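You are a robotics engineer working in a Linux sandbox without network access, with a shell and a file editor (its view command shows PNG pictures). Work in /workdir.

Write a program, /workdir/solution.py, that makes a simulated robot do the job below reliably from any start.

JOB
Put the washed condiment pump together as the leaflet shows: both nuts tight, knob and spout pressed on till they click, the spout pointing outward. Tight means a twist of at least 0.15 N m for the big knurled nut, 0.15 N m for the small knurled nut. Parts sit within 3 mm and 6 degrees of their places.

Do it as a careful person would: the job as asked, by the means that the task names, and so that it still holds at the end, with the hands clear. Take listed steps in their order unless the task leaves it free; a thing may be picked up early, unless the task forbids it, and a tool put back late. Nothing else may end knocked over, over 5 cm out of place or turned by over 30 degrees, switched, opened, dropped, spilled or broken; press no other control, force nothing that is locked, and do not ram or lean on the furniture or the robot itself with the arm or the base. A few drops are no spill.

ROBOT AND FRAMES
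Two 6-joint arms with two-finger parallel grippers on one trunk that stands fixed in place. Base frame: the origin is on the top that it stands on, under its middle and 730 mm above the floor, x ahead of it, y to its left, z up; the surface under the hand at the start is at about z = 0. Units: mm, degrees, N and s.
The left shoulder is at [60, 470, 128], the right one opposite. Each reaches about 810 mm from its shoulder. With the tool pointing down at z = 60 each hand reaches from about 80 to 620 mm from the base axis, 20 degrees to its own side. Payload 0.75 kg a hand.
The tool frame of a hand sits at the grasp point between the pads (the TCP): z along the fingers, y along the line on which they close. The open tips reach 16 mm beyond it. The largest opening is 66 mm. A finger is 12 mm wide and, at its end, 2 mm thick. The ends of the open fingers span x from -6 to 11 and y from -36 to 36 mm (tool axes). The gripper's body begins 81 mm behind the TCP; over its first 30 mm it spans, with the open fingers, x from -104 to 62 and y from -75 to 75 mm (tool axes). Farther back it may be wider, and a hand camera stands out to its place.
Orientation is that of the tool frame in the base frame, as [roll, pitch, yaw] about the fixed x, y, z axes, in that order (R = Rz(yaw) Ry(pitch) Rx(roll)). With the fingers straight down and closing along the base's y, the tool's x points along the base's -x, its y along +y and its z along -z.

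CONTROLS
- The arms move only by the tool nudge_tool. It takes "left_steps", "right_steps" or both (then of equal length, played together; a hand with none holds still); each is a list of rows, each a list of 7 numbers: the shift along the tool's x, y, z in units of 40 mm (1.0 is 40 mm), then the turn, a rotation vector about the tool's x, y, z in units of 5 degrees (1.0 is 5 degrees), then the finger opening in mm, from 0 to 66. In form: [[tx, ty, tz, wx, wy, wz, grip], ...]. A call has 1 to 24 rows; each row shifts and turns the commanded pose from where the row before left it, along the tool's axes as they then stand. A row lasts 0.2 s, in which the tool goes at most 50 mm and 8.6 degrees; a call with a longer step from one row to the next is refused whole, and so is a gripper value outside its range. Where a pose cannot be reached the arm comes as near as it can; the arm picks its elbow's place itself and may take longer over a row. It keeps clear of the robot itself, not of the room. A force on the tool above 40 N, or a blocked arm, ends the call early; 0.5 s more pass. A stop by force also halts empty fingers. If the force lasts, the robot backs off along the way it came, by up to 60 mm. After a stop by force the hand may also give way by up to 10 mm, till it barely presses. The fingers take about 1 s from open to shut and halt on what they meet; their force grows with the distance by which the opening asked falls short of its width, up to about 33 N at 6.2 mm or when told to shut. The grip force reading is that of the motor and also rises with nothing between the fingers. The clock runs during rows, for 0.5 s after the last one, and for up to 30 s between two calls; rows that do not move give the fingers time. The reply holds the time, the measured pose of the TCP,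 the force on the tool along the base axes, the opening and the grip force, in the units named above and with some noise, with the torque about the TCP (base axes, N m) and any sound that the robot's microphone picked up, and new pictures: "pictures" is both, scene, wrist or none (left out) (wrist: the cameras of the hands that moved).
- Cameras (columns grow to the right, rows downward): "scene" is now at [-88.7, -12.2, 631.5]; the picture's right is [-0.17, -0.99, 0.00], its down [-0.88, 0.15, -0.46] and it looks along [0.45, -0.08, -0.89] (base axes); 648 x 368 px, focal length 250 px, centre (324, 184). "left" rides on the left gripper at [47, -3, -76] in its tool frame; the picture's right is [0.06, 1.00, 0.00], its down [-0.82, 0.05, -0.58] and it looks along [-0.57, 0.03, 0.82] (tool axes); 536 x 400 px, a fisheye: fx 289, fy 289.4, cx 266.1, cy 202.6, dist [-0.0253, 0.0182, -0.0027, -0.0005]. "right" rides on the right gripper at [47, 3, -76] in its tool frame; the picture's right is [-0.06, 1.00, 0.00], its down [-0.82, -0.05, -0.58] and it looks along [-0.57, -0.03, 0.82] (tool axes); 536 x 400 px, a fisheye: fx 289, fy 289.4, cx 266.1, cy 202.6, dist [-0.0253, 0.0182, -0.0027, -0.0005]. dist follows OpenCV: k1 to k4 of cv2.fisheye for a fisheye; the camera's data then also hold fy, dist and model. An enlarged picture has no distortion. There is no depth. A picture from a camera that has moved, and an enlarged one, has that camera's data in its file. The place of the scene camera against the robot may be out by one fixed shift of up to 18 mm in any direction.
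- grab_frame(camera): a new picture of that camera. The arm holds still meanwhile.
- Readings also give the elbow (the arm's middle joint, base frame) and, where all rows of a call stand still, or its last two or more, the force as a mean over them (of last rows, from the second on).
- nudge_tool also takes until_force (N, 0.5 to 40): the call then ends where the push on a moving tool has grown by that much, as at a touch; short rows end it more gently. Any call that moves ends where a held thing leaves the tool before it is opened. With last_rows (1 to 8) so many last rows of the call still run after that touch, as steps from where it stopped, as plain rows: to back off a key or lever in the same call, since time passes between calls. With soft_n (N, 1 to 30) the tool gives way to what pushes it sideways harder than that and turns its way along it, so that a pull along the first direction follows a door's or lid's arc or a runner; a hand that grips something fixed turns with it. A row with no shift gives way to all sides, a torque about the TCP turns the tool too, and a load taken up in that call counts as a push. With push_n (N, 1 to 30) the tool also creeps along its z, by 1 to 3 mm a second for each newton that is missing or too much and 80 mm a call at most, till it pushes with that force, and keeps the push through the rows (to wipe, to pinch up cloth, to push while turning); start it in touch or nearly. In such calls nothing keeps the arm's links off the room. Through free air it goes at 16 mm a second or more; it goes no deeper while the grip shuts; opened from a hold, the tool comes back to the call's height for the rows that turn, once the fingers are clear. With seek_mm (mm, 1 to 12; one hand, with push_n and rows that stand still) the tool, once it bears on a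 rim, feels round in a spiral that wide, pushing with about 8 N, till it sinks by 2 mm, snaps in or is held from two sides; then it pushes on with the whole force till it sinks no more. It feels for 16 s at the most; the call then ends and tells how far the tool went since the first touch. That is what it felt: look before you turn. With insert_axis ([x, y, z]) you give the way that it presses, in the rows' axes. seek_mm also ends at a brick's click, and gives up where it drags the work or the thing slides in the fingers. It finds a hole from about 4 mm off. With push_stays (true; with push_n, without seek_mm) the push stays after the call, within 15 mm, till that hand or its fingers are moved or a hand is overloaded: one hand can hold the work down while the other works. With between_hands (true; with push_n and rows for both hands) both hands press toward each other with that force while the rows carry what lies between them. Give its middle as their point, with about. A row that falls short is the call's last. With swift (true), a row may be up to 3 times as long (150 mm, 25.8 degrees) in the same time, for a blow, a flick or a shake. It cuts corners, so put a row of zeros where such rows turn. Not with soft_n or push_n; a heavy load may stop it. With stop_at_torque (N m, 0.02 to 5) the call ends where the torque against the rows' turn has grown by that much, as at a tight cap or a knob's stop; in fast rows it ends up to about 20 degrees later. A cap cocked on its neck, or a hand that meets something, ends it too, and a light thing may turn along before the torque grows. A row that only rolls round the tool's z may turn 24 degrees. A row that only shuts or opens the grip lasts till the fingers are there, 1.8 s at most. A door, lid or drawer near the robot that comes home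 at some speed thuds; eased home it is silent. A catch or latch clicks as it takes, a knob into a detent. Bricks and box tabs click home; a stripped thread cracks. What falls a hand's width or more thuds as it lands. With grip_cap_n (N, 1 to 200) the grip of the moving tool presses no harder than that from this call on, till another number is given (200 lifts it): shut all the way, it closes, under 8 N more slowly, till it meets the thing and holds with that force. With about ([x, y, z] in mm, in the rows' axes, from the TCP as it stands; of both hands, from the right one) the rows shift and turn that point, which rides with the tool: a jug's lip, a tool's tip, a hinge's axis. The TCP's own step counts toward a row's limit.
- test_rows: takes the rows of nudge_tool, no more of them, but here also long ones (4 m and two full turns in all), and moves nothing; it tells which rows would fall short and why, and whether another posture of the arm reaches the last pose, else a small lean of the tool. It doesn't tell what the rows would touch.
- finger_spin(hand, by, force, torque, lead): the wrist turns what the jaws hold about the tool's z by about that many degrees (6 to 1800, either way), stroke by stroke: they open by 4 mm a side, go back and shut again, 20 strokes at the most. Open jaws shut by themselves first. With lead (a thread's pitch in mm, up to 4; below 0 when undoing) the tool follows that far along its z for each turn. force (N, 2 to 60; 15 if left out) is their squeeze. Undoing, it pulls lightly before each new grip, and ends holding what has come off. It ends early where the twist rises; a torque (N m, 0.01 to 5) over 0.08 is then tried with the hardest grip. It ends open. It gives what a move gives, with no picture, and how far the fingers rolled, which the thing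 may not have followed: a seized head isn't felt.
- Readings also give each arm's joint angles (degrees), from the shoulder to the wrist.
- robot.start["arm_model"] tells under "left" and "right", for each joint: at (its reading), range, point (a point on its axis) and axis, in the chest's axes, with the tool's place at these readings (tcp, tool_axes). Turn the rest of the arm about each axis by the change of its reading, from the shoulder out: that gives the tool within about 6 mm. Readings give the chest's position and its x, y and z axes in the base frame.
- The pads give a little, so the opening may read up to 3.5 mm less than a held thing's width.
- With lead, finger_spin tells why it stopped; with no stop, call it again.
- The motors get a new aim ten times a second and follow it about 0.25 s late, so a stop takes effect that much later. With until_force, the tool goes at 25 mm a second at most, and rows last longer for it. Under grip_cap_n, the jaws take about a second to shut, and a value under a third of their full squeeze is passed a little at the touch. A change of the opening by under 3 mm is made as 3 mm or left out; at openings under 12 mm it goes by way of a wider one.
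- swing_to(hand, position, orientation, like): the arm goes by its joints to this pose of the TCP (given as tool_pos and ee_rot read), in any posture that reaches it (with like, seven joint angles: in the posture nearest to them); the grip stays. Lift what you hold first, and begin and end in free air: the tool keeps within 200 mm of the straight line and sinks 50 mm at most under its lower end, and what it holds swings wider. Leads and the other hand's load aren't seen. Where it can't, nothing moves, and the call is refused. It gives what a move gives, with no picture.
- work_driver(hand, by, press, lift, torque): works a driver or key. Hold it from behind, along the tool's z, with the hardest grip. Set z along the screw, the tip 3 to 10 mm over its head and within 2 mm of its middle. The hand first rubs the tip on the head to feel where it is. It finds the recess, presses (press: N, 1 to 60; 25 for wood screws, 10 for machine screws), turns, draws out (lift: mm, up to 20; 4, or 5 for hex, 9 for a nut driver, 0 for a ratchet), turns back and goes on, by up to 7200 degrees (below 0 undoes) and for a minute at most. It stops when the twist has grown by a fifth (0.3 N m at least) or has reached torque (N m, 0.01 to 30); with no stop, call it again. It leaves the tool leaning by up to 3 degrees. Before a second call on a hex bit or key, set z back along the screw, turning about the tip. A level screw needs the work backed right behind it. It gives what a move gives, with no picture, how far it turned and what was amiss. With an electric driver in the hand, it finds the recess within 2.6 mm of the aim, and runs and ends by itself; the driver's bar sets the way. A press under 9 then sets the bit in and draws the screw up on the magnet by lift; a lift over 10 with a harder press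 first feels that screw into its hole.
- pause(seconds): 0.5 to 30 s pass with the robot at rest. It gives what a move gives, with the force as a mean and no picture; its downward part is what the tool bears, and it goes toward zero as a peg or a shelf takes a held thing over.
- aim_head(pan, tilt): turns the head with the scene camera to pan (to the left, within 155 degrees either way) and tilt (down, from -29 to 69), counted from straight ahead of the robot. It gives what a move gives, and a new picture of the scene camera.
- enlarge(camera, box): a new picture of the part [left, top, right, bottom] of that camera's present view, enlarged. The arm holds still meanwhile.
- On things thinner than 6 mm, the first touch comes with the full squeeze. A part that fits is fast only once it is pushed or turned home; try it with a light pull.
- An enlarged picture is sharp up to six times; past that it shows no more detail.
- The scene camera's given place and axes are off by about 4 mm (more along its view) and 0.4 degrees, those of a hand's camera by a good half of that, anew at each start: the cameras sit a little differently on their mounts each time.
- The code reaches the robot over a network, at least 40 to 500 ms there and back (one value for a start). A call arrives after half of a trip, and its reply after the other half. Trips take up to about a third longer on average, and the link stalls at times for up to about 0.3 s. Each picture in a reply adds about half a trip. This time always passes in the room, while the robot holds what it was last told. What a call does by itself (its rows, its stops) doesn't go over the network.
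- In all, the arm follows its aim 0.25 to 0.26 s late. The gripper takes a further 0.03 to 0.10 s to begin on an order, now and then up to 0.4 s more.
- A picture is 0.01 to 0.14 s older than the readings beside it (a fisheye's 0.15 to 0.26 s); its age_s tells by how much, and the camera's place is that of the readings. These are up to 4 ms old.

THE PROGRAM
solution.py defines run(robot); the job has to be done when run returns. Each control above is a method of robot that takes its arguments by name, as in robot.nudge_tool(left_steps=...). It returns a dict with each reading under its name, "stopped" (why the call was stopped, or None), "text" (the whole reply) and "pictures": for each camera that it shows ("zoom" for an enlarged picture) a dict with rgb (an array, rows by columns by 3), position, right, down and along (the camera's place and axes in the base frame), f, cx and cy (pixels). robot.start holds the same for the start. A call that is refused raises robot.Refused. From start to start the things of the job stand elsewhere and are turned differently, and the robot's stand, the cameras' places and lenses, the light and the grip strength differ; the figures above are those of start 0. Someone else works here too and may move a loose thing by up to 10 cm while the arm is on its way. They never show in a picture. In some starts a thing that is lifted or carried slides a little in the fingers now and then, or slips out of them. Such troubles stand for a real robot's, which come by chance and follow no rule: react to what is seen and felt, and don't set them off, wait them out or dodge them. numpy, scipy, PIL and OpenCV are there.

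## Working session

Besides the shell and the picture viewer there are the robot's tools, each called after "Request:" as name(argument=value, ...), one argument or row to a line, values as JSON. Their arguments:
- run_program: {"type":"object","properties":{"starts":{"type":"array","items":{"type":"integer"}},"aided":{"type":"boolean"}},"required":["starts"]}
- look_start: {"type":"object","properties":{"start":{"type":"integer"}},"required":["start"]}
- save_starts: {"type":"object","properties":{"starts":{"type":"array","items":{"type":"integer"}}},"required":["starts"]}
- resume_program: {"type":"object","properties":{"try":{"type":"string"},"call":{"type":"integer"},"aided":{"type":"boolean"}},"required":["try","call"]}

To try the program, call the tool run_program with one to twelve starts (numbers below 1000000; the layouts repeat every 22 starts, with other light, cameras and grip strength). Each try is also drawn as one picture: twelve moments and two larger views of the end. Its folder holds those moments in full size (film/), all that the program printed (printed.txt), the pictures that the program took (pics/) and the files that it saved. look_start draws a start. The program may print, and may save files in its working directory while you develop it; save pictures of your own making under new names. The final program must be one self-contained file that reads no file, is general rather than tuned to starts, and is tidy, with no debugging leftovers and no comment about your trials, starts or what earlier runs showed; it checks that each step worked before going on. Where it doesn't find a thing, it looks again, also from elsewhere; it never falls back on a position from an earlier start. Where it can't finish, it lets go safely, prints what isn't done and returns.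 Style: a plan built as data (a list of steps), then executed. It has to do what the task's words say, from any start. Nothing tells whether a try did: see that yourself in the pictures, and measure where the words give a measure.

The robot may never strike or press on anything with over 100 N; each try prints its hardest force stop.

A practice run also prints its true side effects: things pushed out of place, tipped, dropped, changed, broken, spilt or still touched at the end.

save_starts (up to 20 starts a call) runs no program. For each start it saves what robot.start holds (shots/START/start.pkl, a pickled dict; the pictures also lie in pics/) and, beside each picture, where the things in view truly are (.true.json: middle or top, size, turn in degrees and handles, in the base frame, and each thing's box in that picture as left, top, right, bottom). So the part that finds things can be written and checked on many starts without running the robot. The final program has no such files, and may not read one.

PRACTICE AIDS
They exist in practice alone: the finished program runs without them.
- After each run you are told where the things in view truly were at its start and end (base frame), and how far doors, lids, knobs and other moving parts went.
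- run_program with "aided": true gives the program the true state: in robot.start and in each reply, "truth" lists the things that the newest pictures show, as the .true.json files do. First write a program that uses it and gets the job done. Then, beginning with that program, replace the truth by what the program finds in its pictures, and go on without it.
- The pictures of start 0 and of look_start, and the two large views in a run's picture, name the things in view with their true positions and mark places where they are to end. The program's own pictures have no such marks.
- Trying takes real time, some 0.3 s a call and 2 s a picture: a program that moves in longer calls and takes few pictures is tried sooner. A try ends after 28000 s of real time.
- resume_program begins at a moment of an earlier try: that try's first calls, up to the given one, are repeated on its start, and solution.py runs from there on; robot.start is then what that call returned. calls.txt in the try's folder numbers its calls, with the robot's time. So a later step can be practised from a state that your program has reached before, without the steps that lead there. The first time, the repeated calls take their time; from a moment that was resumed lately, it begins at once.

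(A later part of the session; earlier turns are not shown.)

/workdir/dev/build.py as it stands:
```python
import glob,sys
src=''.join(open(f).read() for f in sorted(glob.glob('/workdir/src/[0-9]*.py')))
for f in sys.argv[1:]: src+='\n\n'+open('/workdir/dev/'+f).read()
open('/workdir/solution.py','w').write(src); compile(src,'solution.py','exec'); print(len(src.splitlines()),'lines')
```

```bash
cd /workdir; cat src/90_job*
```

```text
# ---------------------------------------------------------------------------
# The steps of the job.
# ---------------------------------------------------------------------------

Fitting = namedtuple("Fitting", "post release rest home entries yaws", defaults=[(0,)])
Fitting.__doc__ = """How a part goes in: on which post; at what heights of its foot it is let go, comes
to rest, and is home; past which narrow places; and how it may be turned then, the best way first."""
INTO_BARREL = Entry("body", BARREL + 107 * Z, 0 * Z, -1, (0, 0, 5))
OVER_RISER = Entry("body", RISER + 128 * Z, 0 * Z, 1, (8,))
OVER_ROD = Entry("plunger", 97.5 * Z, 0 * Z, 1, (0, 0, 8))
OVER_BARREL = INTO_BARREL._replace(side=1, tilts=(0, 5))
FITTINGS = {
    "inlet ball": Fitting(BARREL, 106, 18, 18, [INTO_BARREL._replace(tilts=())]),
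    "spring": Fitting(BARREL, 68, 18, 18, [INTO_BARREL]),
    "plunger": Fitting(BARREL, 79, 76.2, 76.2, [INTO_BARREL]),
    "cover plate": Fitting(0 * Z, 87, 85, 85, [OVER_ROD._replace(lead=BARREL, tilts=()),
                                               OVER_RISER._replace(lead=RISER, tilts=(0, 0, 4)),
                                               OVER_BARREL._replace(lead=BARREL, tilts=(0, 0, 4))]),
    "small nut": Fitting(RISER, 101, 99, 93, [OVER_RISER]),
    "big nut": Fitting(BARREL, 100, 99, 93, [OVER_ROD._replace(lead=15.3 * Z), OVER_BARREL]),
    "outlet ball": Fitting(RISER, 128.5, 117, 117, [OVER_RISER._replace(tilts=())]),
    "spout": Fitting(RISER, 118, 116, 114.5, [OVER_RISER], (0, 40, -40, 80, -80, 120, -120)),
    "first collar": Fitting(BARREL, 116, 114, 114, [OVER_ROD]),
    "second collar": Fitting(BARREL, 131, 129, 129, [OVER_ROD]),
    "knob": Fitting(BARREL, 165, 164.5, 163.5, [OVER_ROD]),
}
SUNKEN = ("inlet ball", "spring", "outlet ball")
PITCH = 2.0
STROKE_START, STROKE = -150, 280  # of the wrist roll
TIGHT = 0.36  # N m as read, which includes the wrist's friction


def stance(yaw, tilt=0.0, point=0 * Z):
    """The pose of a tool that has a point between its finger tips at the origin."""
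    return frame(R=pointing(yaw, tilt)) @ frame(-point - TIP * Z)


def tips_height(name):
    """How high on a nut the finger tips stay when they work it on its post."""
    return GRIPS[name].heights[0] - BITE + 1


class Job:
    """The actions that the plan is made of. Each raises a Setback unless it sees that it has worked."""

    def __init__(self, robot):
        self.link, self.bench = Link(robot), Bench()
        self.hands = Hands(self.link, self.bench)
        self.arm, self.eyes, self.planner = self.hands.main, self.hands.eyes, self.hands.planner
        self.snaps_before = 0

    def place(self, name, height, yaw=0.0):
        return self.bench.in_pump(FITTINGS[name].post + height * Z) @ frame(R=turn(Z * yaw))

    def seats(self, name):
        """The poses in which a part may be let go."""
        return [self.place(name, FITTINGS[name].release, yaw) for yaw in FITTINGS[name].yaws]

    def yaw_of(self, name, T):
        """Which of the ways that a part may be turned comes nearest to a pose."""
        yaw = bearing(T[:3, 0]) - bearing(self.bench.things["body"].T[:3, 0])
        return min(FITTINGS[name].yaws, key=lambda allowed: abs(wrap(allowed - yaw)))

    def assume(self, name, height, yaw=0.0):
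        self.bench.put(KINDS[name].thing.at(self.place(name, height, yaw)))

    def misfit(self, name, height):
        """How far a part lies from its place at this height: a shift and a turn, in the body's axes."""
        thing, place = self.bench.things[name], self.place(name, height)
        return difference(inverse(place) @ carried(thing.at(place), thing) @ place, np.eye(4))

    def find(self, _):
        """Finds the pump's parts, and all that stands near them."""
        for arm in self.hands.arms:
            self.hands.wake(arm)
        search = self.eyes.survey()
        self.bench.clutter = search.clutter()
        self.hands.hunt(PARTS)
        self.bench.clutter = search.clutter()

    def fetch(self, name, rise):
        """Gets a part into the main hand, if need be by way of the table or the other hand."""
        hands = self.hands
        for _ in range(8):
            hands.hunt(["body", name])
            choice, direct = self.planner.plan(name, self.seats(name), rise)
            if choice is NO_CHOICE:
                self.planner.lenience = min(self.planner.lenience + 1, 4)
                hands.inspect(name)
                raise Setback(f"there is little room to take hold of the {name}")
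            T = hands.approach(choice)
            if T is not None:
                hands.pick(choice, T)
                if direct:
                    return
                hands.put_down(choice)
        raise Setback(f"the {name} cannot be got hold of")

    def put_in(self, name):
        """Brings a part to its post, lets it go there, and sees that it has come to rest."""
        hands, arm, fitting = self.hands, self.arm, FITTINGS[name]
        if name not in self.bench.fitted:
            self.snaps_before = self.link.snaps
            first = fitting.entries[0]
            rise = hands.mouth(first)[2, 3] + 20 - fitting.release
            if arm.held is None:
                self.fetch(name, rise)
            hands.hunt(["body"])
            choice = self.planner.carry(arm, self.seats(name), 4, rise, SEAT_FEE)
            if choice is NO_CHOICE:
                raise Setback(f"the {name} cannot be put in as it is held")
            beyond = -unit((choice.goal @ choice.grasp)[:3, 0] * (1, 1, 0)) * (GRIPS[name].width / 2 + 5)
            hands.bring(choice, rise * Z + beyond * (name != "cover plate"))
            self.eyes.take_bearings(arm)
            hands.look_in(arm, first, 1.5)
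            if first.lead[2] or not first.tilts:
                arm.glide(hands.over(arm, first, first.lead[2] + 10))
            yaw = self.yaw_of(name, choice.goal)
            for entry in fitting.entries:
                hands.enter(arm, entry._replace(yaw=yaw))
            arm.glide(hands.tool_for(arm, self.place(name, fitting.release, yaw)), 5, learn=0)
            self.bench.fitted.append(name)
            hands.let_go(arm, choice.opening)
        if self.is_in(name, fitting.rest):
            return
        if name == "small nut" and norm(self.misfit(name, fitting.home)[:3]) < 3:
            self.take_off(name)
            raise Setback(f"the {name} has sunk past the thread, so it is upside down")
        self.bench.fitted.remove(name)
        self.bench.doubted.add(name)
        raise Setback(f"the {name} has not come to rest in its place")

    def take_off(self, name):
        """Lifts an upside-down nut off its post and lays it aside."""
        arm = self.arm
        self.come_down(name, tips_height(name), jaw_opening(GRIPS[name].width, 5), [stance(yaw) for yaw in every(30)])
        arm.set_grip(0)
        self.bench.fitted.remove(name)
        arm.held = turned_over(self.bench.things.pop(name)).moved(inverse(arm.tool))
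        arm.glide(shifted(arm.tool, BACK_OFF * Z), 6, learn=0)
        self.eyes.see_load(arm, fresh=True)
        self.hands.set_aside(arm)

    def is_in(self, name, height):
        """Looks, from up to three sides, whether a part stands in the pump at this height."""
        if name in SUNKEN:
            return self.is_down_the_bore(name, height)
        front, yaw = bearing(-self.arm.tool[:3, 0]), self.yaw_of(name, self.bench.things[name].T)
        doubt = spread(0.3, 0.3, 2, 0.7, 0.7, 2 * (name in UNSYMMETRIC) + 0.01)
        for side in (0, 120, 240):
            self.assume(name, height, yaw)
            if side:
                self.hands.look_at(self.arm, self.bench.things[name].middle, 165, (35,), front + side + vec(0, -30, 30))
            view = self.eyes.see_pump(self.arm, 1.5)
            shows = self.eyes.see_fitted(self.arm, view, name, doubt)
            misfit = self.misfit(name, height)
            if shows and norm(misfit[:3]) < 3 and norm(misfit[3:5]) < 5:
                self.assume(name, height, misfit[5])
                return True
        return False

    def is_down_the_bore(self, name, height):
        """The same for a part that shows from above alone."""
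        self.assume(name, height)
        for yaws in (every(30), every(30, 180), range(180, 360, 30)):
            self.hands.look_at(self.arm, self.place(name, 128)[:3, 3], 125, yaws=yaws)
            if self.eyes.shows_down_bore(self.eyes.see_pump(self.arm, 1.5), name):
                return True
        return False

    def on(self, name, height, T):
        """A stance of the tool, taken on a fitted part's axis at a height."""
        return shifted(T, apply(self.bench.things[name].T, height * Z))

    def come_down(self, name, height, opening, stances):
        """Takes the tool down to a fitted part in the easiest of some stances, and returns that."""
        arm, rise = self.arm, KINDS[name].thing.cloud[:, 2].max() + 15 - height
        arm.grip = opening
        fees = [angle_between(T[:3, 2], -Z) / 4 for T in stances]
        T = stances[self.planner.easiest(arm, [self.on(name, height, T) for T in stances], -6, max(rise, 35), fees)]
        self.hands.go(arm, self.on(name, height + rise, T))
        self.eyes.take_bearings(arm)
        self.eyes.see_pump(arm)
        arm.glide(self.on(name, height + 3, T))
        arm.settle(self.on(name, height, T), inverse(T)[:3, 3], 1.0, tries=3)
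        return T

    def screw(self, name):
        """Turns a nut down, stroke by stroke, till it is tight. A push keeps the pump from turning along."""
        arm, fitting, opening = self.arm, FITTINGS[name], jaw_opening(GRIPS[name].width, 5)
        tips = tips_height(name)
        self.come_down(name, tips, opening, [stance(yaw) for yaw in every(30)])
        for _ in range(9):
            arm.roll(STROKE_START - arm.q[5])
            self.eyes.see_pump(arm, 1.5)
            arm.settle(self.on(name, tips, stance(bearing(-arm.tool[:3, 0]))), 0 * Z, 0.8, tries=3)
            arm.set_grip(0)
            if abs(arm.width - GRIPS[name].width) > 4:
                raise Setback(f"the fingers did not close on the {name}")
            left = self.misfit(name, fitting.home)[2]
            arm.bear_down(arm.q, 8)
            stopped = arm.roll(STROKE, 23 if left > PITCH else 6, stop_at_torque=0.12)
            tight = stopped and self.tighten(name)
            self.assume(name, fitting.home + max(left - PITCH * (arm.q[5] - STROKE_START) / 360, 0))
            arm.rest()
            arm.set_grip(opening)
            if tight:
                arm.glide(shifted(arm.tool, 30 * Z))
                if not self.is_in(name, fitting.home):
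                    raise Setback(f"the {name} is stuck above its seat")
                return
        raise Setback(f"the {name} does not get tight")

    def tighten(self, name):
        """Twists the gripped nut a little further, and tells whether it resists. The finger tips must
        not have slid down onto the cover plate, whose friction would feel the same."""
        arm, high_readings = self.arm, 0
        plate = self.place(name, FITTINGS[name].home)[2, 3]
        arm.bear_down(arm.q, 10)
        for _ in range(14):
            arm.roll(2)
            if apply(arm.tool, TIP * Z)[2] < plate + 1.5:
                break
            twist = arm.reading("moment")[2]
            high_readings += twist > TIGHT
            if high_readings == 2 or twist > TIGHT + 0.12:
                return True
        return False

    def point_outward(self, name):
        """Turns the spout till it points away from the barrel."""
        arm, rest, opening = self.arm, FITTINGS[name].rest, jaw_opening(GRIPS[name].width, 6)
        for near_enough in (1.5, 1.5, 1.5, 2, 2.5, 3):
            T = self.bench.things[name].T
            yaws = bearing(T[:3, 0]) + vec(0, 180)
            self.hands.look_at(arm, apply(T, (20, 0, 30)), 150, (10,), np.add.outer(yaws, (0, -20, 20)).ravel())
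            if not self.eyes.see_fitted(arm, self.eyes.see_pump(arm), name, spread(0.2, 0.2, 0.5, 0.3, 0.3, 2)):
                raise Setback(f"the {name} does not show")
            astray = self.misfit(name, rest)[5]
            self.assume(name, rest, astray)
            if abs(astray) < near_enough:
                return
            stances = [stance(bearing(self.bench.things[name].T[:3, 0]) + yaw) for yaw in (0, 180)]
            rolls = arm.postures(np.array([self.on(name, 18, T) for T in stances]))[:, 5] + astray
            self.come_down(name, 18, opening, [T for T, roll in zip(stances, rolls) if not abs(roll) > 160])
            arm.set_grip(0)
            arm.roll(astray, max(1.5, abs(astray) / 20))
            arm.set_grip(opening)
            self.assume(name, rest)
            arm.glide(shifted(arm.tool, 35 * Z))
        raise Setback(f"the {name} does not stay pointing outward")

    def press(self, name):
        """Presses on a part with the shut fingers, harder and harder, till it clicks."""
        arm, fitting = self.arm, FITTINGS[name]
        top = apply(KINDS[name].thing.T, KINDS[name].thing.shapes[0].high * Z)[2]
        if self.link.snaps == self.snaps_before:
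            stances = [stance(yaw, tilt, EDGE if tilt else PAD) for yaw in every(30) for tilt in (0, 15, 30)]
            q = arm.postures(self.on(name, top, self.come_down(name, top + 3, 0, stances)))
            for newtons in range(6, 37, 3):
                arm.bear_down(q, newtons)
                if self.link.snaps > self.snaps_before or arm.reading("ft_force")[2] > 33:
                    break
            arm.bear_down(q, 3)
            arm.glide(shifted(arm.tool, 35 * Z), learn=0)
            arm.set_grip(WIDEST)
        if self.link.snaps == self.snaps_before:
            raise Setback(f"the {name} has not clicked")
        if not self.is_in(name, fitting.home) or abs(self.misfit(name, fitting.home)[5]) > 6:
            raise Setback(f"the {name} does not sit as it should")

    def stand_clear(self, _):
        for arm in self.hands.arms:
            self.hands.park(arm)

    def recover(self, keep):
        """Gets the hands clear after a setback. The main hand may keep its load for another try."""
        for arm in self.hands.calibrated:
            self.hands.withdraw(arm)
            if arm.held is not None and not (keep and arm is self.arm):
                self.hands.hunt(["body"])
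                self.hands.set_aside(arm)

    def carry_out(self, step):
        self.planner.start_afresh()
        for attempt in range(TRIES):
            try:
                if attempt:
                    self.recover(keep=attempt % 2)
                return step.action(self, step.part)
            except MISHAPS as mishap:
                print(f"{step.words}: {mishap}")
        raise Impasse(f"{TRIES} tries have failed")

    def give_up(self):
        """Lets go of everything as safely as can be, and takes the hands away."""
        for ending in (lambda: self.recover(keep=False),) * 2 + (lambda: self.stand_clear(None),):
            with contextlib.suppress(Impasse, *MISHAPS):
                ending()


# ---------------------------------------------------------------------------
# The plan, in the leaflet's order.
# ---------------------------------------------------------------------------

TRIES = 10
Step = namedtuple("Step", "words action part")
PLAN = [
    Step("find the parts", Job.find, None),
    Step("put the inlet ball into the barrel", Job.put_in, "inlet ball"),
    Step("put the spring into the barrel", Job.put_in, "spring"),
    Step("put the plunger into the barrel", Job.put_in, "plunger"),
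    Step("lay the cover plate on", Job.put_in, "cover plate"),
    Step("put the small nut on the riser", Job.put_in, "small nut"),
    Step("tighten the small nut", Job.screw, "small nut"),
    Step("put the big nut on the barrel", Job.put_in, "big nut"),
    Step("tighten the big nut", Job.screw, "big nut"),
    Step("put the outlet ball into the riser", Job.put_in, "outlet ball"),
    Step("put the spout on the riser", Job.put_in, "spout"),
    Step("point the spout outward", Job.point_outward, "spout"),
    Step("press the spout on", Job.press, "spout"),
    Step("put the first collar on the rod", Job.put_in, "first collar"),
    Step("put the second collar on the rod", Job.put_in, "second collar"),
    Step("put the knob on the rod", Job.put_in, "knob"),
    Step("press the knob on", Job.press, "knob"),
    Step("take the hands away", Job.stand_clear, None),
]


def run(robot):
    job = Job(robot)
    for number, step in enumerate(PLAN):
        try:
            job.carry_out(step)
        except Impasse as impasse:
            job.give_up()
            print(f"Gave up: {impasse}. Not done:", "; ".join(step.words for step in PLAN[number:]))
            return
    print("The pump is put together.")
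```

```bash
cd /workdir; python dev/build.py dbg.py trace.py; for s in 4414 4417; do echo == $s; awk '/put the knob on the rod/{f=1} f' runs/081_start$s/log.txt | cut -c1-220 | head -110; done
```

```text
2810 lines
== 4414
[587 1832s] STEP 15 put the knob on the rod robot 1133 s cpu 321 MB 348
[587 1836s] PLAN knob direct right cost 1.8 open 53 tilt 10.0 [ -2. -13. 147.  -7.  54. 136.] [50.  8. 86. -1. 76. 18.] [ 238. -497.   13.] [ 342. -139.  165.]
[588 1842s] go right [ -0. -21. 140.  -5.  68. 135.] miss [ 1.42 -0.09  2.3   0.07 -0.44 -0.14] lag [ 0.   -0.79 -0.38  0.05  0.06  0.08]
[589 1843s] TEXT grab_frame taken
[589 1843s]   cal 0.98 101 [ 0.43  0.49  0.13  0.01 -0.    0.02] 
[590 1845s]   close_look knob 0.86 [-0.32 -0.39 -0.18  0.08 -0.1   0.  ] [ 238. -497.   13.] d211_close_look_knob.jpg
[591 1845s] TEXT test_rows every row is in reach
[592 1847s]     glide miss [-0.14 -0.03  0.49  0.1   0.04 -0.34] F [ 1.3 -0.8 -1.7]
[593 1848s] TEXT grab_frame taken
[593 1848s]   cal 0.92 114 [ 0.49 -0.02  0.35 -0.03 -0.05 -0.16] 
[594 1850s]   close_look knob 0.89 [-0.2   0.01 -0.06  0.16 -0.21  0.  ] [ 238. -497.   13.] d212_close_look_knob.jpg
[595 1850s] TEXT test_rows every row is in reach
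[596 1852s]     glide miss [-0.02  0.05 -0.04  0.14 -0.07  0.27] F [ 1.   0.3 -4.1]
[597 1852s] TEXT test_rows every row is in reach
[598 1853s]     inch miss [ 0.54 -0.05 -0.44] [0.04 0.43 0.36] F [ 0.5 -0.3 -3.5]
[599 1855s]     grip 0 36.0 32.6
[600 1855s] TEXT test_rows every row is in reach
[601 1857s]     glide miss [ 0.64  0.42  2.41  0.04 -0.68 -0.34] F [1.6 0.9 0.8]
[602 1859s]   see_load knob 0.83 [ 0.38  0.25  0.44  0.83 -0.64  0.02]  d213_see_load_knob.jpg
[603 1865s] TEXT test_rows every row is in reach
[604 1866s] TEXT test_rows every row is in reach
[605 1867s] TEXT test_rows every row is in reach
[606 1867s] TEXT test_rows every row is in reach
[607 1869s] DROPPED knob row 4 at [ 273. -483.   89.]
[608 1871s] SETBACK in move practice drop
[608 1871s] PRINT put the knob on the rod: practice drop
[609 1872s] WITHDRAWN right None
[610 1872s]     grip 23.0 22.8 0.0
[610 1872s] WITHDRAWN left None
[611 1874s] SWING right [-2.19  0.07 -3.4   0.02  0.76 -0.15] [-0.1   0.17  0.3 ]
[612 1876s] go right [ -3. -27. 119.   0.  89. 115.] miss [-1.13 -0.25  1.53 -0.03 -0.5  -0.04] lag [ 0.12 -0.27 -0.41 -0.09  0.06  0.1 ]
[613 1877s] TEXT grab_frame taken
[613 1877s]   cal 1.00 57 [-0.32  0.23  0.02  0.02  0.01  0.07] 
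[613 1883s] PROPOSE knob 3s -> [ 351. -502.   13.] tilt 0 a0.65; [ 342. -596.   17.] tilt 60 a0.49 d214_find.jpg
[614 1886s]   close_look knob 0.67 [ 0.21 -0.88 -4.41  0.19  0.    0.02] [ 351. -503.    9.] d215_close_look_knob.jpg
[615 1888s]   close_look knob 0.37 [-0.47  1.81 -0.4  -3.89 -0.81 -1.73] [ 342. -593.   16.] d216_close_look_knob.jpg
[615 1888s] REVIEW PUT knob [ 351. -503.    9.] tilt 0 was [ 274. -482.   13.]
[616 1890s] go right [ -2.  -9. 115.   2.  74. 106.] miss [-1.27  0.23 -3.1   0.    0.42 -0.28] lag [ 0.1  -0.35 -0.57 -0.09  0.13 -0.03]
[617 1891s] TEXT grab_frame taken
[617 1892s]   cal 0.83 170 [ 0.21  0.07  0.58  0.12 -0.08  0.08] 
[618 1893s]   close_look knob 0.63 [ 1.66 -0.18 -3.33  0.47  0.15  0.27] [ 353. -503.    5.] d217_close_look_knob.jpg
[618 1896s] PROPOSE knob 2s -> [ 353. -502.   13.] tilt 0 a0.52; [ 335. -602.   13.] tilt 0 a0.30; [ 293. -622.   13.] tilt 0 a0.24 d218_find.jpg
[619 1899s]   close_look knob 0.44 [ 0.33  0.76 -3.9  -0.22 -0.15  0.01] [ 353. -501.    9.] d219_close_look_knob.jpg
[620 1901s]   close_look knob 0.23 [-0.39 -0.25 -0.1  -0.04  0.04 -0.  ] [ 335. -602.   13.] d220_close_look_knob.jpg
[621 1902s]   close_look knob 0.25 [-2.72 -0.63  0.4   0.01  0.02 -0.  ] [ 290. -623.   13.] d221_close_look_knob.jpg
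[621 1905s] PLAN knob direct right cost 1.4 open 53 tilt 10.0 [ -2.   5. 128. -10.  51. 108.] [50.  8. 86. -1. 76. 18.] [ 353. -503.    5.] [ 342. -139.  165.]
[622 1909s] go right [ -0.  -1. 123.  -8.  62. 107.] miss [-0.38  0.06 -0.73  0.15  0.34  0.17] lag [ 0.14 -0.43 -0.54 -0.16  0.07  0.12]
[623 1910s] TEXT grab_frame taken
[623 1911s]   cal 0.88 152 [-0.1   0.53  0.62 -0.04 -0.17  0.04] 
[624 1913s]   close_look knob 0.61 [-0.47 -0.65 -1.97 -0.48  0.41  0.61] [ 352. -504.    3.] d222_close_look_knob.jpg
[624 1916s] PROPOSE knob 2s -> [ 352. -498.   13.] tilt 0 a0.40; [ 296. -621.   13.] tilt 0 a0.29; [ 336. -622.   13.] tilt 0 a0.26 d223_find.jpg
[625 1919s]   close_look knob 0.35 [ 0.39 -1.16  0.36  0.01  0.01 -0.  ] [ 352. -499.   13.] d224_close_look_knob.jpg
[626 1921s]   close_look knob 0.21 [-6.36  0.62  0.06  0.09  0.15 -0.01] [ 289. -620.   13.] d225_close_look_knob.jpg
[627 1922s]   close_look knob 0.16 [-0.83  0.76 -0.04  0.02 -0.02 -0.  ] [ 335. -621.   13.] d226_close_look_knob.jpg
[628 1924s]     glide miss [ 1.01  1.27 -1.69  0.12  0.33  0.15] F [ 3.2 -0.3 -1. ]
[629 1925s] TEXT grab_frame taken
[629 1926s]   cal 0.81 148 [-0.46  1.04  0.37 -0.19 -0.21  0.19] 
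[630 1928s]   close_look knob 0.52 [-0.02 -0.24 -0.29  0.2   0.02 -0.06] [ 352. -504.    3.] d227_close_look_knob.jpg
[631 1929s]     glide miss [ 0.28  0.24 -0.28 -0.    0.13  0.13] F [ 0.6 -0.5 -1.9]
[632 1931s]     inch miss [ 0.09 -0.93 -0.11] [-0.38  0.52  0.39] F [-1.4  0.  -0.9]
[633 1932s]     inch miss [ 1.08 -0.13  1.6 ] [-0.26 -0.02 -0.15] F [ 0.5 -0.6  0.9]
[634 1934s]     inch miss [-0.8  -0.09 -1.06] [-0.25  0.75 -0.25] F [ 0.6 -1.  -2.9]
[635 1936s]     grip 0 36.3 33.2
[636 1938s]     glide miss [ 0.68  0.45  1.02  0.11 -0.34 -0.08] F [ 2.7  0.4 -0.3]
[637 1940s]   see_load knob 0.44 [ 0.14 -0.53  0.66 -1.36  0.24  0.02]  d228_see_load_knob.jpg
[638 1954s] go right [51. 14. 74. -9. 89. 63.] miss [-0.72  0.69 -3.91 -0.45  0.42  0.02] lag [ 0.   -0.76 -0.41 -0.14 -0.01  0.02]
[639 1955s] TEXT grab_frame taken
[639 1956s]   cal 0.82 863 [ 0.32 -0.61  0.18 -0.03  0.03 -0.01] 
[640 1958s]   pump 0.72  674 [-0.42  0.47 -0.08 -0.07  0.08  0.06] d229_pump.jpg
[640 1958s]   see_fitted plunger 0.78 True [ 0.01  0.04  0.    0.2  -0.01 -0.  ] d230_fitted_plunger.jpg
[640 1958s]   see_load knob 0.64 [-0.02  0.06 -0.08  0.28  0.18 -0.01]  d231_see_load_knob.jpg
[640 1959s] OFFSET [22.21 -6.27 15.97] lean 0.6
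[641 1963s]     glide miss [ 1.02  0.42 -3.   -0.33  0.25 -0.14] F [4.9 4.3 0.8]
[642 1965s]   pump 0.68  699 [ 0.31 -0.25  0.01  0.02 -0.26  0.05] d232_pump.jpg
[642 1965s]   see_fitted plunger 0.93 True [ 0.    0.02  0.   -0.03  0.01 -0.  ] d233_fitted_plunger.jpg
[642 1966s]   see_load knob 0.61 [-0.11  0.01  0.    0.    0.44 -0.01]  d234_see_load_knob.jpg
[642 1967s] OFFSET [0.8  0.48 6.02] lean 0.9
[643 1971s]     glide miss [-0.03  0.26 -0.91 -0.06 -0.07  0.05] F [3.9 5.4 1.9]
[645 1977s]   pump 0.69  684 [-0.21 -0.46  0.14 -0.03  0.04 -0.07] d235_pump.jpg
[645 1977s]   see_fitted plunger 0.00 False [0. 0. 0. 0. 0. 0.] d236_fitted_plunger.jpg
[645 1977s]   see_load knob 0.59 [ 0.11 -0.02 -0.03 -0.04 -0.26  0.  ]  d237_see_load_knob.jpg
[645 1978s] OFFSET [-1.03 -0.64 -6.29] lean 0.4
[646 1982s]     glide miss [-0.84  0.06 -0.6  -0.11  0.25  0.16] F [2.3 3.8 1.1]
[647 1983s]     grip 45 45.0 0.0
[649 1987s]   pump 0.64  828 [ 0.21  0.44 -0.1   0.05 -0.03  0.07] d238_pump.jpg
[649 1987s]   see_fitted knob 0.71 True [-0.4  -0.46 -2.82  0.29  0.28  0.  ] d239_fitted_knob.jpg
[649 1987s] MISFIT knob [ 0.34 -0.51 -2.82 -0.19  0.36 -0.  ] body [ 350.24 -170.92] -74.9
[649 1987s] STEP 16 press the knob on robot 1219 s cpu 350 MB 348
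[650 1989s] go right [48. 15. 71.  2. 94. 75.] miss [-0.51  0.52  0.55 -0.12  0.01  0.05] lag [ 0.04 -0.96 -0.42 -0.08 -0.07  0.07]
[651 1990s] TEXT grab_frame taken
[651 1991s]   cal 0.86 684 [ 1.   -0.02  0.23  0.02  0.15 -0.17] 
[652 1993s]   pump 0.76  544 [-0.22 -0.24  0.03  0.16 -0.12 -0.05] d240_pump.jpg
[653 1994s]     glide miss [ 0.05  1.28  2.36  0.37 -0.33  0.07] F [-1.2  0.   1.3]
[654 1997s]     inch miss [-2.45  1.37  5.04] [-0.24 -0.03  0.39] F [-1.6 -0.6  3.1]
[655 2000s]     inch miss [-6.43  5.28  3.09] [-0.52 -0.03  1.21] F [-3.1  0.7  5.3]
[656 2005s]     inch miss [-6.53  5.65  2.8 ] [-0.64  0.29  1.33] F [-5.3 -0.8  3.5]
[657 2007s]     bear 6 [-6.06  6.13  5.17  0.71 -0.36  1.2 ] [-1.1  6.1 18.5]
[658 2011s]     bear 9 [-6.17  6.24  5.15  0.83 -0.33  0.89] [-5.3  1.3 16.1]
[659 2013s]     bear 12 [-6.28  6.24  4.94  0.86 -0.24  0.97] [-3.6  3.1 20.2]
[660 2014s]     bear 15 [-6.39  6.23  4.83  0.86 -0.24  0.98] [-5.6  3.2 22.3]
[661 2016s]     bear 18 [-6.59  6.11  4.73  0.79 -0.18  0.98] [-9.1 -0.9 21. ]
[662 2018s]     bear 21 [-6.59  6.68  4.81  0.92 -0.2   1.04] [-1.2  6.7 31.8]
[663 2020s]     bear 24 [-6.79  6.88  4.6   0.94 -0.14  1.25] [-3.4  3.3 30.5]
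[664 2022s]     bear 27 [-6.98  7.    4.49  0.98 -0.12  1.1 ] [-4.8  2.9 34. ]
[665 2025s]     bear 3 [-6.59  6.49  4.89  0.97 -0.11  0.91] [-6.   0.2  9.4]
[666 2027s]     glide miss [ 5.58 -3.74 -4.84 -0.76  0.08 -0.94] F [ 1.1 -0.3 -1.3]
[667 2029s]     grip 66.0 66.0 0.0
[667 2029s] PRINT press the knob on: the knob has not clicked
[668 2029s]     grip 66.0 66.0 0.1
[668 2029s] WITHDRAWN right None
== 4417
[574 1806s] STEP 15 put the knob on the rod robot 1094 s cpu 325 MB 351
[574 1811s] PLAN knob direct right cost 1.6 open 53 tilt 10.0 [ 36.  -5. 136.   3.  40. -32.] [35. 15. 78. -3. 78. -4.] [ 286. -294.   21.] [ 444. -210.  165.]
[576 1822s] go right [ 35. -15. 133.   2.  53. -31.] miss [ 0.3  -0.69  3.92  0.22 -0.45  0.11] lag [ 0.02 -0.71 -0.43  0.09 -0.25  0.04]
[577 1824s] TEXT grab_frame taken
[577 1824s]   cal 0.78 772 [ 0.28  1.42  0.77 -0.05  0.05  0.03] 
[578 1825s]   close_look knob 0.88 [-0.1  -1.03 -0.6   0.09  0.06 -0.  ] [ 285. -295.   20.] d222_close_look_knob.jpg
[579 1828s]     glide miss [ 0.23  0.32 -0.35 -0.02 -0.06 -0.19] F [ 3.8  2.2 -1.3]
[580 1829s] TEXT grab_frame taken
[580 1829s]   cal 0.76 557 [-0.33 -0.08  0.34 -0.17 -0.09  0.17] 
[581 1830s]   close_look knob 0.85 [ 0.17  0.12  0.13  0.09 -0.06 -0.01] [ 286. -295.   21.] d223_close_look_knob.jpg
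[582 1832s]     glide miss [-0.67  0.96 -0.46  0.09  0.03 -0.31] F [-0.9 -0.4 -2.1]
[583 1833s]     inch miss [ 0.41  0.49 -0.55] [-0.19 -0.11  0.13] F [ 3.2  2.7 -2.2]
[584 1835s]     grip 0 36.2 31.8
[585 1837s]     glide miss [ 1.99  1.04  2.82  0.29 -0.44 -0.01] F [-0.9 -2.1 -0.8]
[586 1838s]   see_load knob 0.78 [-0.52 -0.4   0.46 -1.41  0.9  -0.01]  d224_see_load_knob.jpg
[587 1843s] TEXT nudge_tool heard: thud
[587 1843s] DROPPED knob row 5 at [ 346. -258.  155.]
[588 1844s] SETBACK in move practice drop
[588 1844s] PRINT put the knob on the rod: practice drop
[589 1845s] WITHDRAWN right None
[590 1846s] SWING right [-0.95 -0.24 -6.45 -0.64  0.84 -0.13] [0.09 0.09 0.1 ]
[591 1848s] go right [ 31. -14. 112.  -1.  77. -34.] miss [-1.89  1.28 -1.64  0.21 -0.29  0.23] lag [-0.25 -0.57 -0.59  0.09  0.22 -0.28]
[592 1849s] TEXT grab_frame taken
[592 1849s]   cal 0.74 978 [ 0.54  0.87  0.45 -0.08  0.02 -0.  ] 
[592 1850s] PROPOSE knob 1s ->  d225_find.jpg
[593 1853s] go right [ -1. -16.  94.  -3. 101.  -5.] miss [-0.79 -1.13  2.57  0.2  -0.33  0.02] lag [-0.09 -0.47 -0.49  0.    0.14 -0.13]
[603 1866s] PROPOSE knob 4s -> [215. -82.  13.] tilt 0 a0.89; [ 346. -606.   13.] tilt 0 a0.34; [ 287. -611.   13.] tilt 0 a0.28 d226_find.jpg
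[604 1878s] go right [ 71.  -4. 102.  -4.  78.   7.] miss [ 0.38 -0.25 -1.8  -0.59  0.27  0.15] lag [-0.04 -0.65 -0.41 -0.03 -0.02 -0.02]
[605 1879s] TEXT grab_frame taken
[605 1879s]   cal 0.78 717 [ 1.2  -0.05  0.16  0.12  0.04  0.07] 
[605 1883s] PROPOSE knob 2s -> [217. -89.  13.] tilt 0 a0.78 d227_find.jpg
[606 1886s]   close_look knob 0.63 [-0.62 -0.84 -0.33  0.13 -0.01 -0.  ] [216. -90.  13.] d228_close_look_knob.jpg
[606 1886s] REVIEW PUT knob [216. -90.  13.] tilt 0 was [ 346. -258.   13.]
[607 1890s] go right [73. 10. 92. -4. 79. 71.] miss [ 0.27  0.3  -2.04 -0.49  0.09  0.27] lag [-0.05 -0.83 -0.32  0.   -0.13  0.08]
[608 1891s] TEXT grab_frame taken
[608 1892s]   cal 0.73 818 [ 0.36 -0.08  0.43  0.   -0.    0.13] 
[609 1894s]   close_look knob 0.41 [-1.47  6.05 -0.36  0.   -0.1  -0.06] [215. -84.  12.] d229_close_look_knob.jpg
[609 1896s] PROPOSE knob 2s -> [215. -84.  13.] tilt 0 a0.64 d230_find.jpg
[610 1899s]   close_look knob 0.40 [-0.25  0.2  -0.31 -0.05 -0.08 -0.  ] [215. -84.  13.] d231_close_look_knob.jpg
[612 1905s] go right [ -9. -13. 111.  -8.  81.  79.] miss [ 0.96 -0.89  0.1   0.08 -0.04  0.02] lag [ 0.03 -0.91 -0.23 -0.03 -0.11  0.17]
[613 1907s] TEXT grab_frame taken
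[613 1907s]   cal 0.96 25 [-0.04  0.3  -0.12 -0.03 -0.01  0.02] 
[613 1909s] PROPOSE knob 2s ->  d232_find.jpg
[614 1912s] go right [-12. -25. 120.  -8.  83.  75.] miss [-0.48  0.99  3.53 -0.07 -0.73 -0.09] lag [-0.02 -0.63 -0.18 -0.05 -0.17  0.09]
[615 1913s] TEXT grab_frame taken
[615 1914s]   cal 0.00 0 [0. 0. 0. 0. 0. 0.] d233_cal.jpg
[615 1919s] PROPOSE knob 3s -> [  48. -614.   13.] tilt 0 a0.29 d234_find.jpg
[616 1923s]   close_look knob 0.25 [ 0.02 -0.94 -0.13  0.05 -0.02  0.  ] [  48. -615.   13.] d235_close_look_knob.jpg
[617 1927s] go right [47. 10. 85. -8. 85. 74.] miss [-1.34 -0.33 -5.31 -0.52  0.53 -0.22] lag [-0.06 -0.77 -0.38 -0.06 -0.13 -0.04]
[618 1928s] TEXT grab_frame taken
[618 1928s]   cal 0.66 943 [ 0.35  0.2   0.55  0.14  0.01 -0.01] 
[618 1930s] PROPOSE knob 1s ->  d236_find.jpg
[619 1933s] go right [ 60. -12. 106.  -6.  86.  86.] miss [ 1.79 -1.06  2.75  0.51 -0.27  0.03] lag [ 0.11 -0.61 -0.33 -0.07 -0.1   0.14]
[620 1934s] TEXT grab_frame taken
[620 1935s]   cal 0.75 636 [ 0.27  1.64 -0.72 -0.15 -0.06 -0.02] 
[620 1938s] PROPOSE knob 2s -> [218. -88.  13.] tilt 0 a0.92 d237_find.jpg
[621 1941s]   close_look knob 0.66 [ 0.66 -0.85 -0.32  0.05 -0.   -0.  ] [218. -89.  13.] d238_close_look_knob.jpg
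[621 1941s] REVIEW PUT knob [218. -89.  13.] tilt 0 was [216. -90.  13.]
[622 1943s] go right [73. 12. 89. -3. 80. 91.] miss [-0.85 -0.42 -0.59 -0.3   0.19  0.09] lag [ 0.09 -0.66 -0.31 -0.11 -0.21  0.16]
[623 1944s] TEXT grab_frame taken
[623 1945s]   cal 0.74 792 [ 0.52 -1.25  0.42  0.14  0.04  0.25] 
[624 1946s]   close_look knob 0.42 [-2.8   6.61 -0.33 -0.06 -0.08 -0.03] [216. -82.  12.] d239_close_look_knob.jpg
[624 1948s] PROPOSE knob 2s -> [215. -82.  13.] tilt 0 a0.61 d240_find.jpg
[625 1951s]   close_look knob 0.42 [-0.08 -0.04 -0.15 -0.05 -0.09 -0.  ] [215. -82.  13.] d241_close_look_knob.jpg
[626 1954s] go right [ 62.  13.  88. -15.  63.  32.] miss [-1.2  -0.26 -3.73 -0.32  0.23 -0.08] lag [ 0.05 -0.75 -0.44 -0.1  -0.16  0.07]
[627 1956s] TEXT grab_frame taken
[627 1956s]   cal 0.83 883 [ 0.65 -1.06 -0.33  0.1   0.01  0.03] 
[627 1958s] PROPOSE knob 1s ->  d242_find.jpg
[628 1962s] go right [75.  4. 91. -8. 68. 12.] miss [-1.22  0.45 -1.07 -0.15 -0.02  0.35] lag [-0.02 -0.79 -0.46 -0.1  -0.15  0.14]
[629 1963s] TEXT grab_frame taken
[629 1963s]   cal 0.79 790 [ 0.88  0.35  0.58 -0.02  0.04  0.01] 
[629 1965s] PROPOSE knob 2s -> [217. -86.  13.] tilt 0 a0.83 d243_find.jpg
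[630 1968s]   close_look knob 0.50 [-0.44  0.32 -0.18  0.   -0.02 -0.  ] [216. -86.  13.] d244_close_look_knob.jpg
[631 1972s] go right [ 9. -1. 94. -4. 85.  5.] miss [-1.4  -0.67 -0.52 -0.18 -0.04 -0.04] lag [-0.04 -0.68 -0.64 -0.02 -0.09  0.11]
[632 1974s] TEXT grab_frame taken
[632 1974s]   cal 0.71 626 [-0.15 -0.89 -0.11  0.07 -0.11  0.01] 
[632 1976s] PROPOSE knob 1s -> [ 330. -599.   17.] tilt 59 a0.40 d245_find.jpg
[633 1978s]   close_look knob 0.30 [ 5.41 -0.82  0.04  8.16 -3.72  1.22] [ 335. -601.   18.] d246_close_look_knob.jpg
[634 1981s] go right [ 16. -34. 125.  -1.  98.  12.] miss [-0.26 -1.51  2.18  0.35 -0.97 -0.14] lag [ 0.19 -0.32 -0.64 -0.03 -0.03  0.28]
[635 1982s] TEXT grab_frame taken
[635 1982s]   cal 0.78 340 [-0.39  0.35  0.23  0.14 -0.24 -0.08] 
[635 1985s] PROPOSE knob 3s -> [219. -96.  13.] tilt 0 a0.63 d247_find.jpg
[636 1989s]   close_look knob 0.52 [-0.72 -1.83 -0.47 -0.03  0.15  0.01] [218. -98.  13.] d248_close_look_knob.jpg
[636 1989s] REVIEW PUT knob [218. -98.  13.] tilt 0 was [218. -89.  13.]
[637 1992s] go right [71.  7. 96. -4. 78. 47.] miss [-1.2   0.46 -0.67 -0.56  0.22  0.13] lag [ 0.11 -0.49 -0.48 -0.03 -0.27  0.26]
[638 1993s] TEXT grab_frame taken
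[638 1994s]   cal 0.88 547 [ 0.47 -0.56 -0.38  0.15 -0.01  0.06] 
[639 1995s]   close_look knob 0.49 [-2.64 11.58  0.03  0.06 -0.02 -0.04] [216. -86.  13.] d249_close_look_knob.jpg
[639 1997s] PROPOSE knob 2s -> [216. -86.  13.] tilt 0 a0.71 d250_find.jpg
[640 2000s]   close_look knob 0.48 [-1.06 -0.54 -0.09  0.03 -0.06 -0.  ] [215. -87.  13.] d251_close_look_knob.jpg
[641 2002s] go right [62. 37. 50. -4. 62. -2.] miss [ 0.37  1.89 -5.81 -0.43  0.32 -0.11] lag [ 0.09 -0.86 -0.2  -0.02 -0.39  0.18]
[642 2003s] TEXT grab_frame taken
[642 2003s]   cal 0.89 304 [ 0.17  0.25  0.77 -0.18  0.03 -0.16] 
[642 2004s] PROPOSE knob 1s ->  d252_find.jpg
[644 2009s] go right [ -0. -16.  95.  -3. 101.  -4.] miss [-2.34  0.33  2.45  0.04 -1.04  0.04] lag [ 0.09 -0.46 -0.38 -0.05 -0.2   0.19]
[645 2012s] go left [-49.   4.  74.  -0. 103. -49.] miss [ 1.    0.2  -2.69  0.28  0.44 -0.21] lag [-0.09 -0.63 -0.54  0.06  0.08 -0.16]
[646 2014s] TEXT grab_frame taken
[646 2015s]   cal 0.74 588 [-3.52 -6.32 -1.36 -0.99 -3.21 -1.  ] 
[647 2018s] go left [-50.  16.  65.  -2. 102.  28.] miss [-1.24 -1.21 -1.58  0.15  0.11 -0.01] lag [ 0.01 -0.69 -0.59  0.06  0.1  -0.07]
[648 2019s] TEXT grab_frame taken
[648 2020s]   cal 0.76 874 [-4.61 -1.13 -1.35  0.33 -0.73  0.21] 
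[649 2023s] go left [-65.  32.  45.  13. 108.  88.] miss [-0.41 -1.26 -3.61  0.35  0.09 -0.04] lag [ 0.06 -0.85 -0.59  0.03  0.12 -0.03]
[650 2024s] TEXT grab_frame taken
[650 2025s]   cal 0.75 592 [ 0.71 -0.32 -1.21 -0.04  0.38  0.09] 
[652 2032s] go left [-32. -12. 105. -22.  89. -92.] miss [-0.04  0.54  4.18 -0.33 -0.75 -0.17] lag [ 0.05 -0.63 -0.48 -0.02  0.09 -0.09]
[653 2033s] TEXT grab_frame taken
[653 2034s]   cal 0.85 269 [-4.2   0.93 -1.95 -0.   -0.58  0.08] 
[654 2038s] go left [-59.   1.  94.  -2.  98.  -1.] miss [ 0.18  0.73 -0.46  0.26  0.13  0.17] lag [ 0.02 -0.67 -0.49 -0.02  0.02 -0.06]
[655 2040s] TEXT grab_frame taken
[655 2040s]   cal 0.83 605 [-0.93 -1.68  0.56  0.04  0.05 -0.09] 
```

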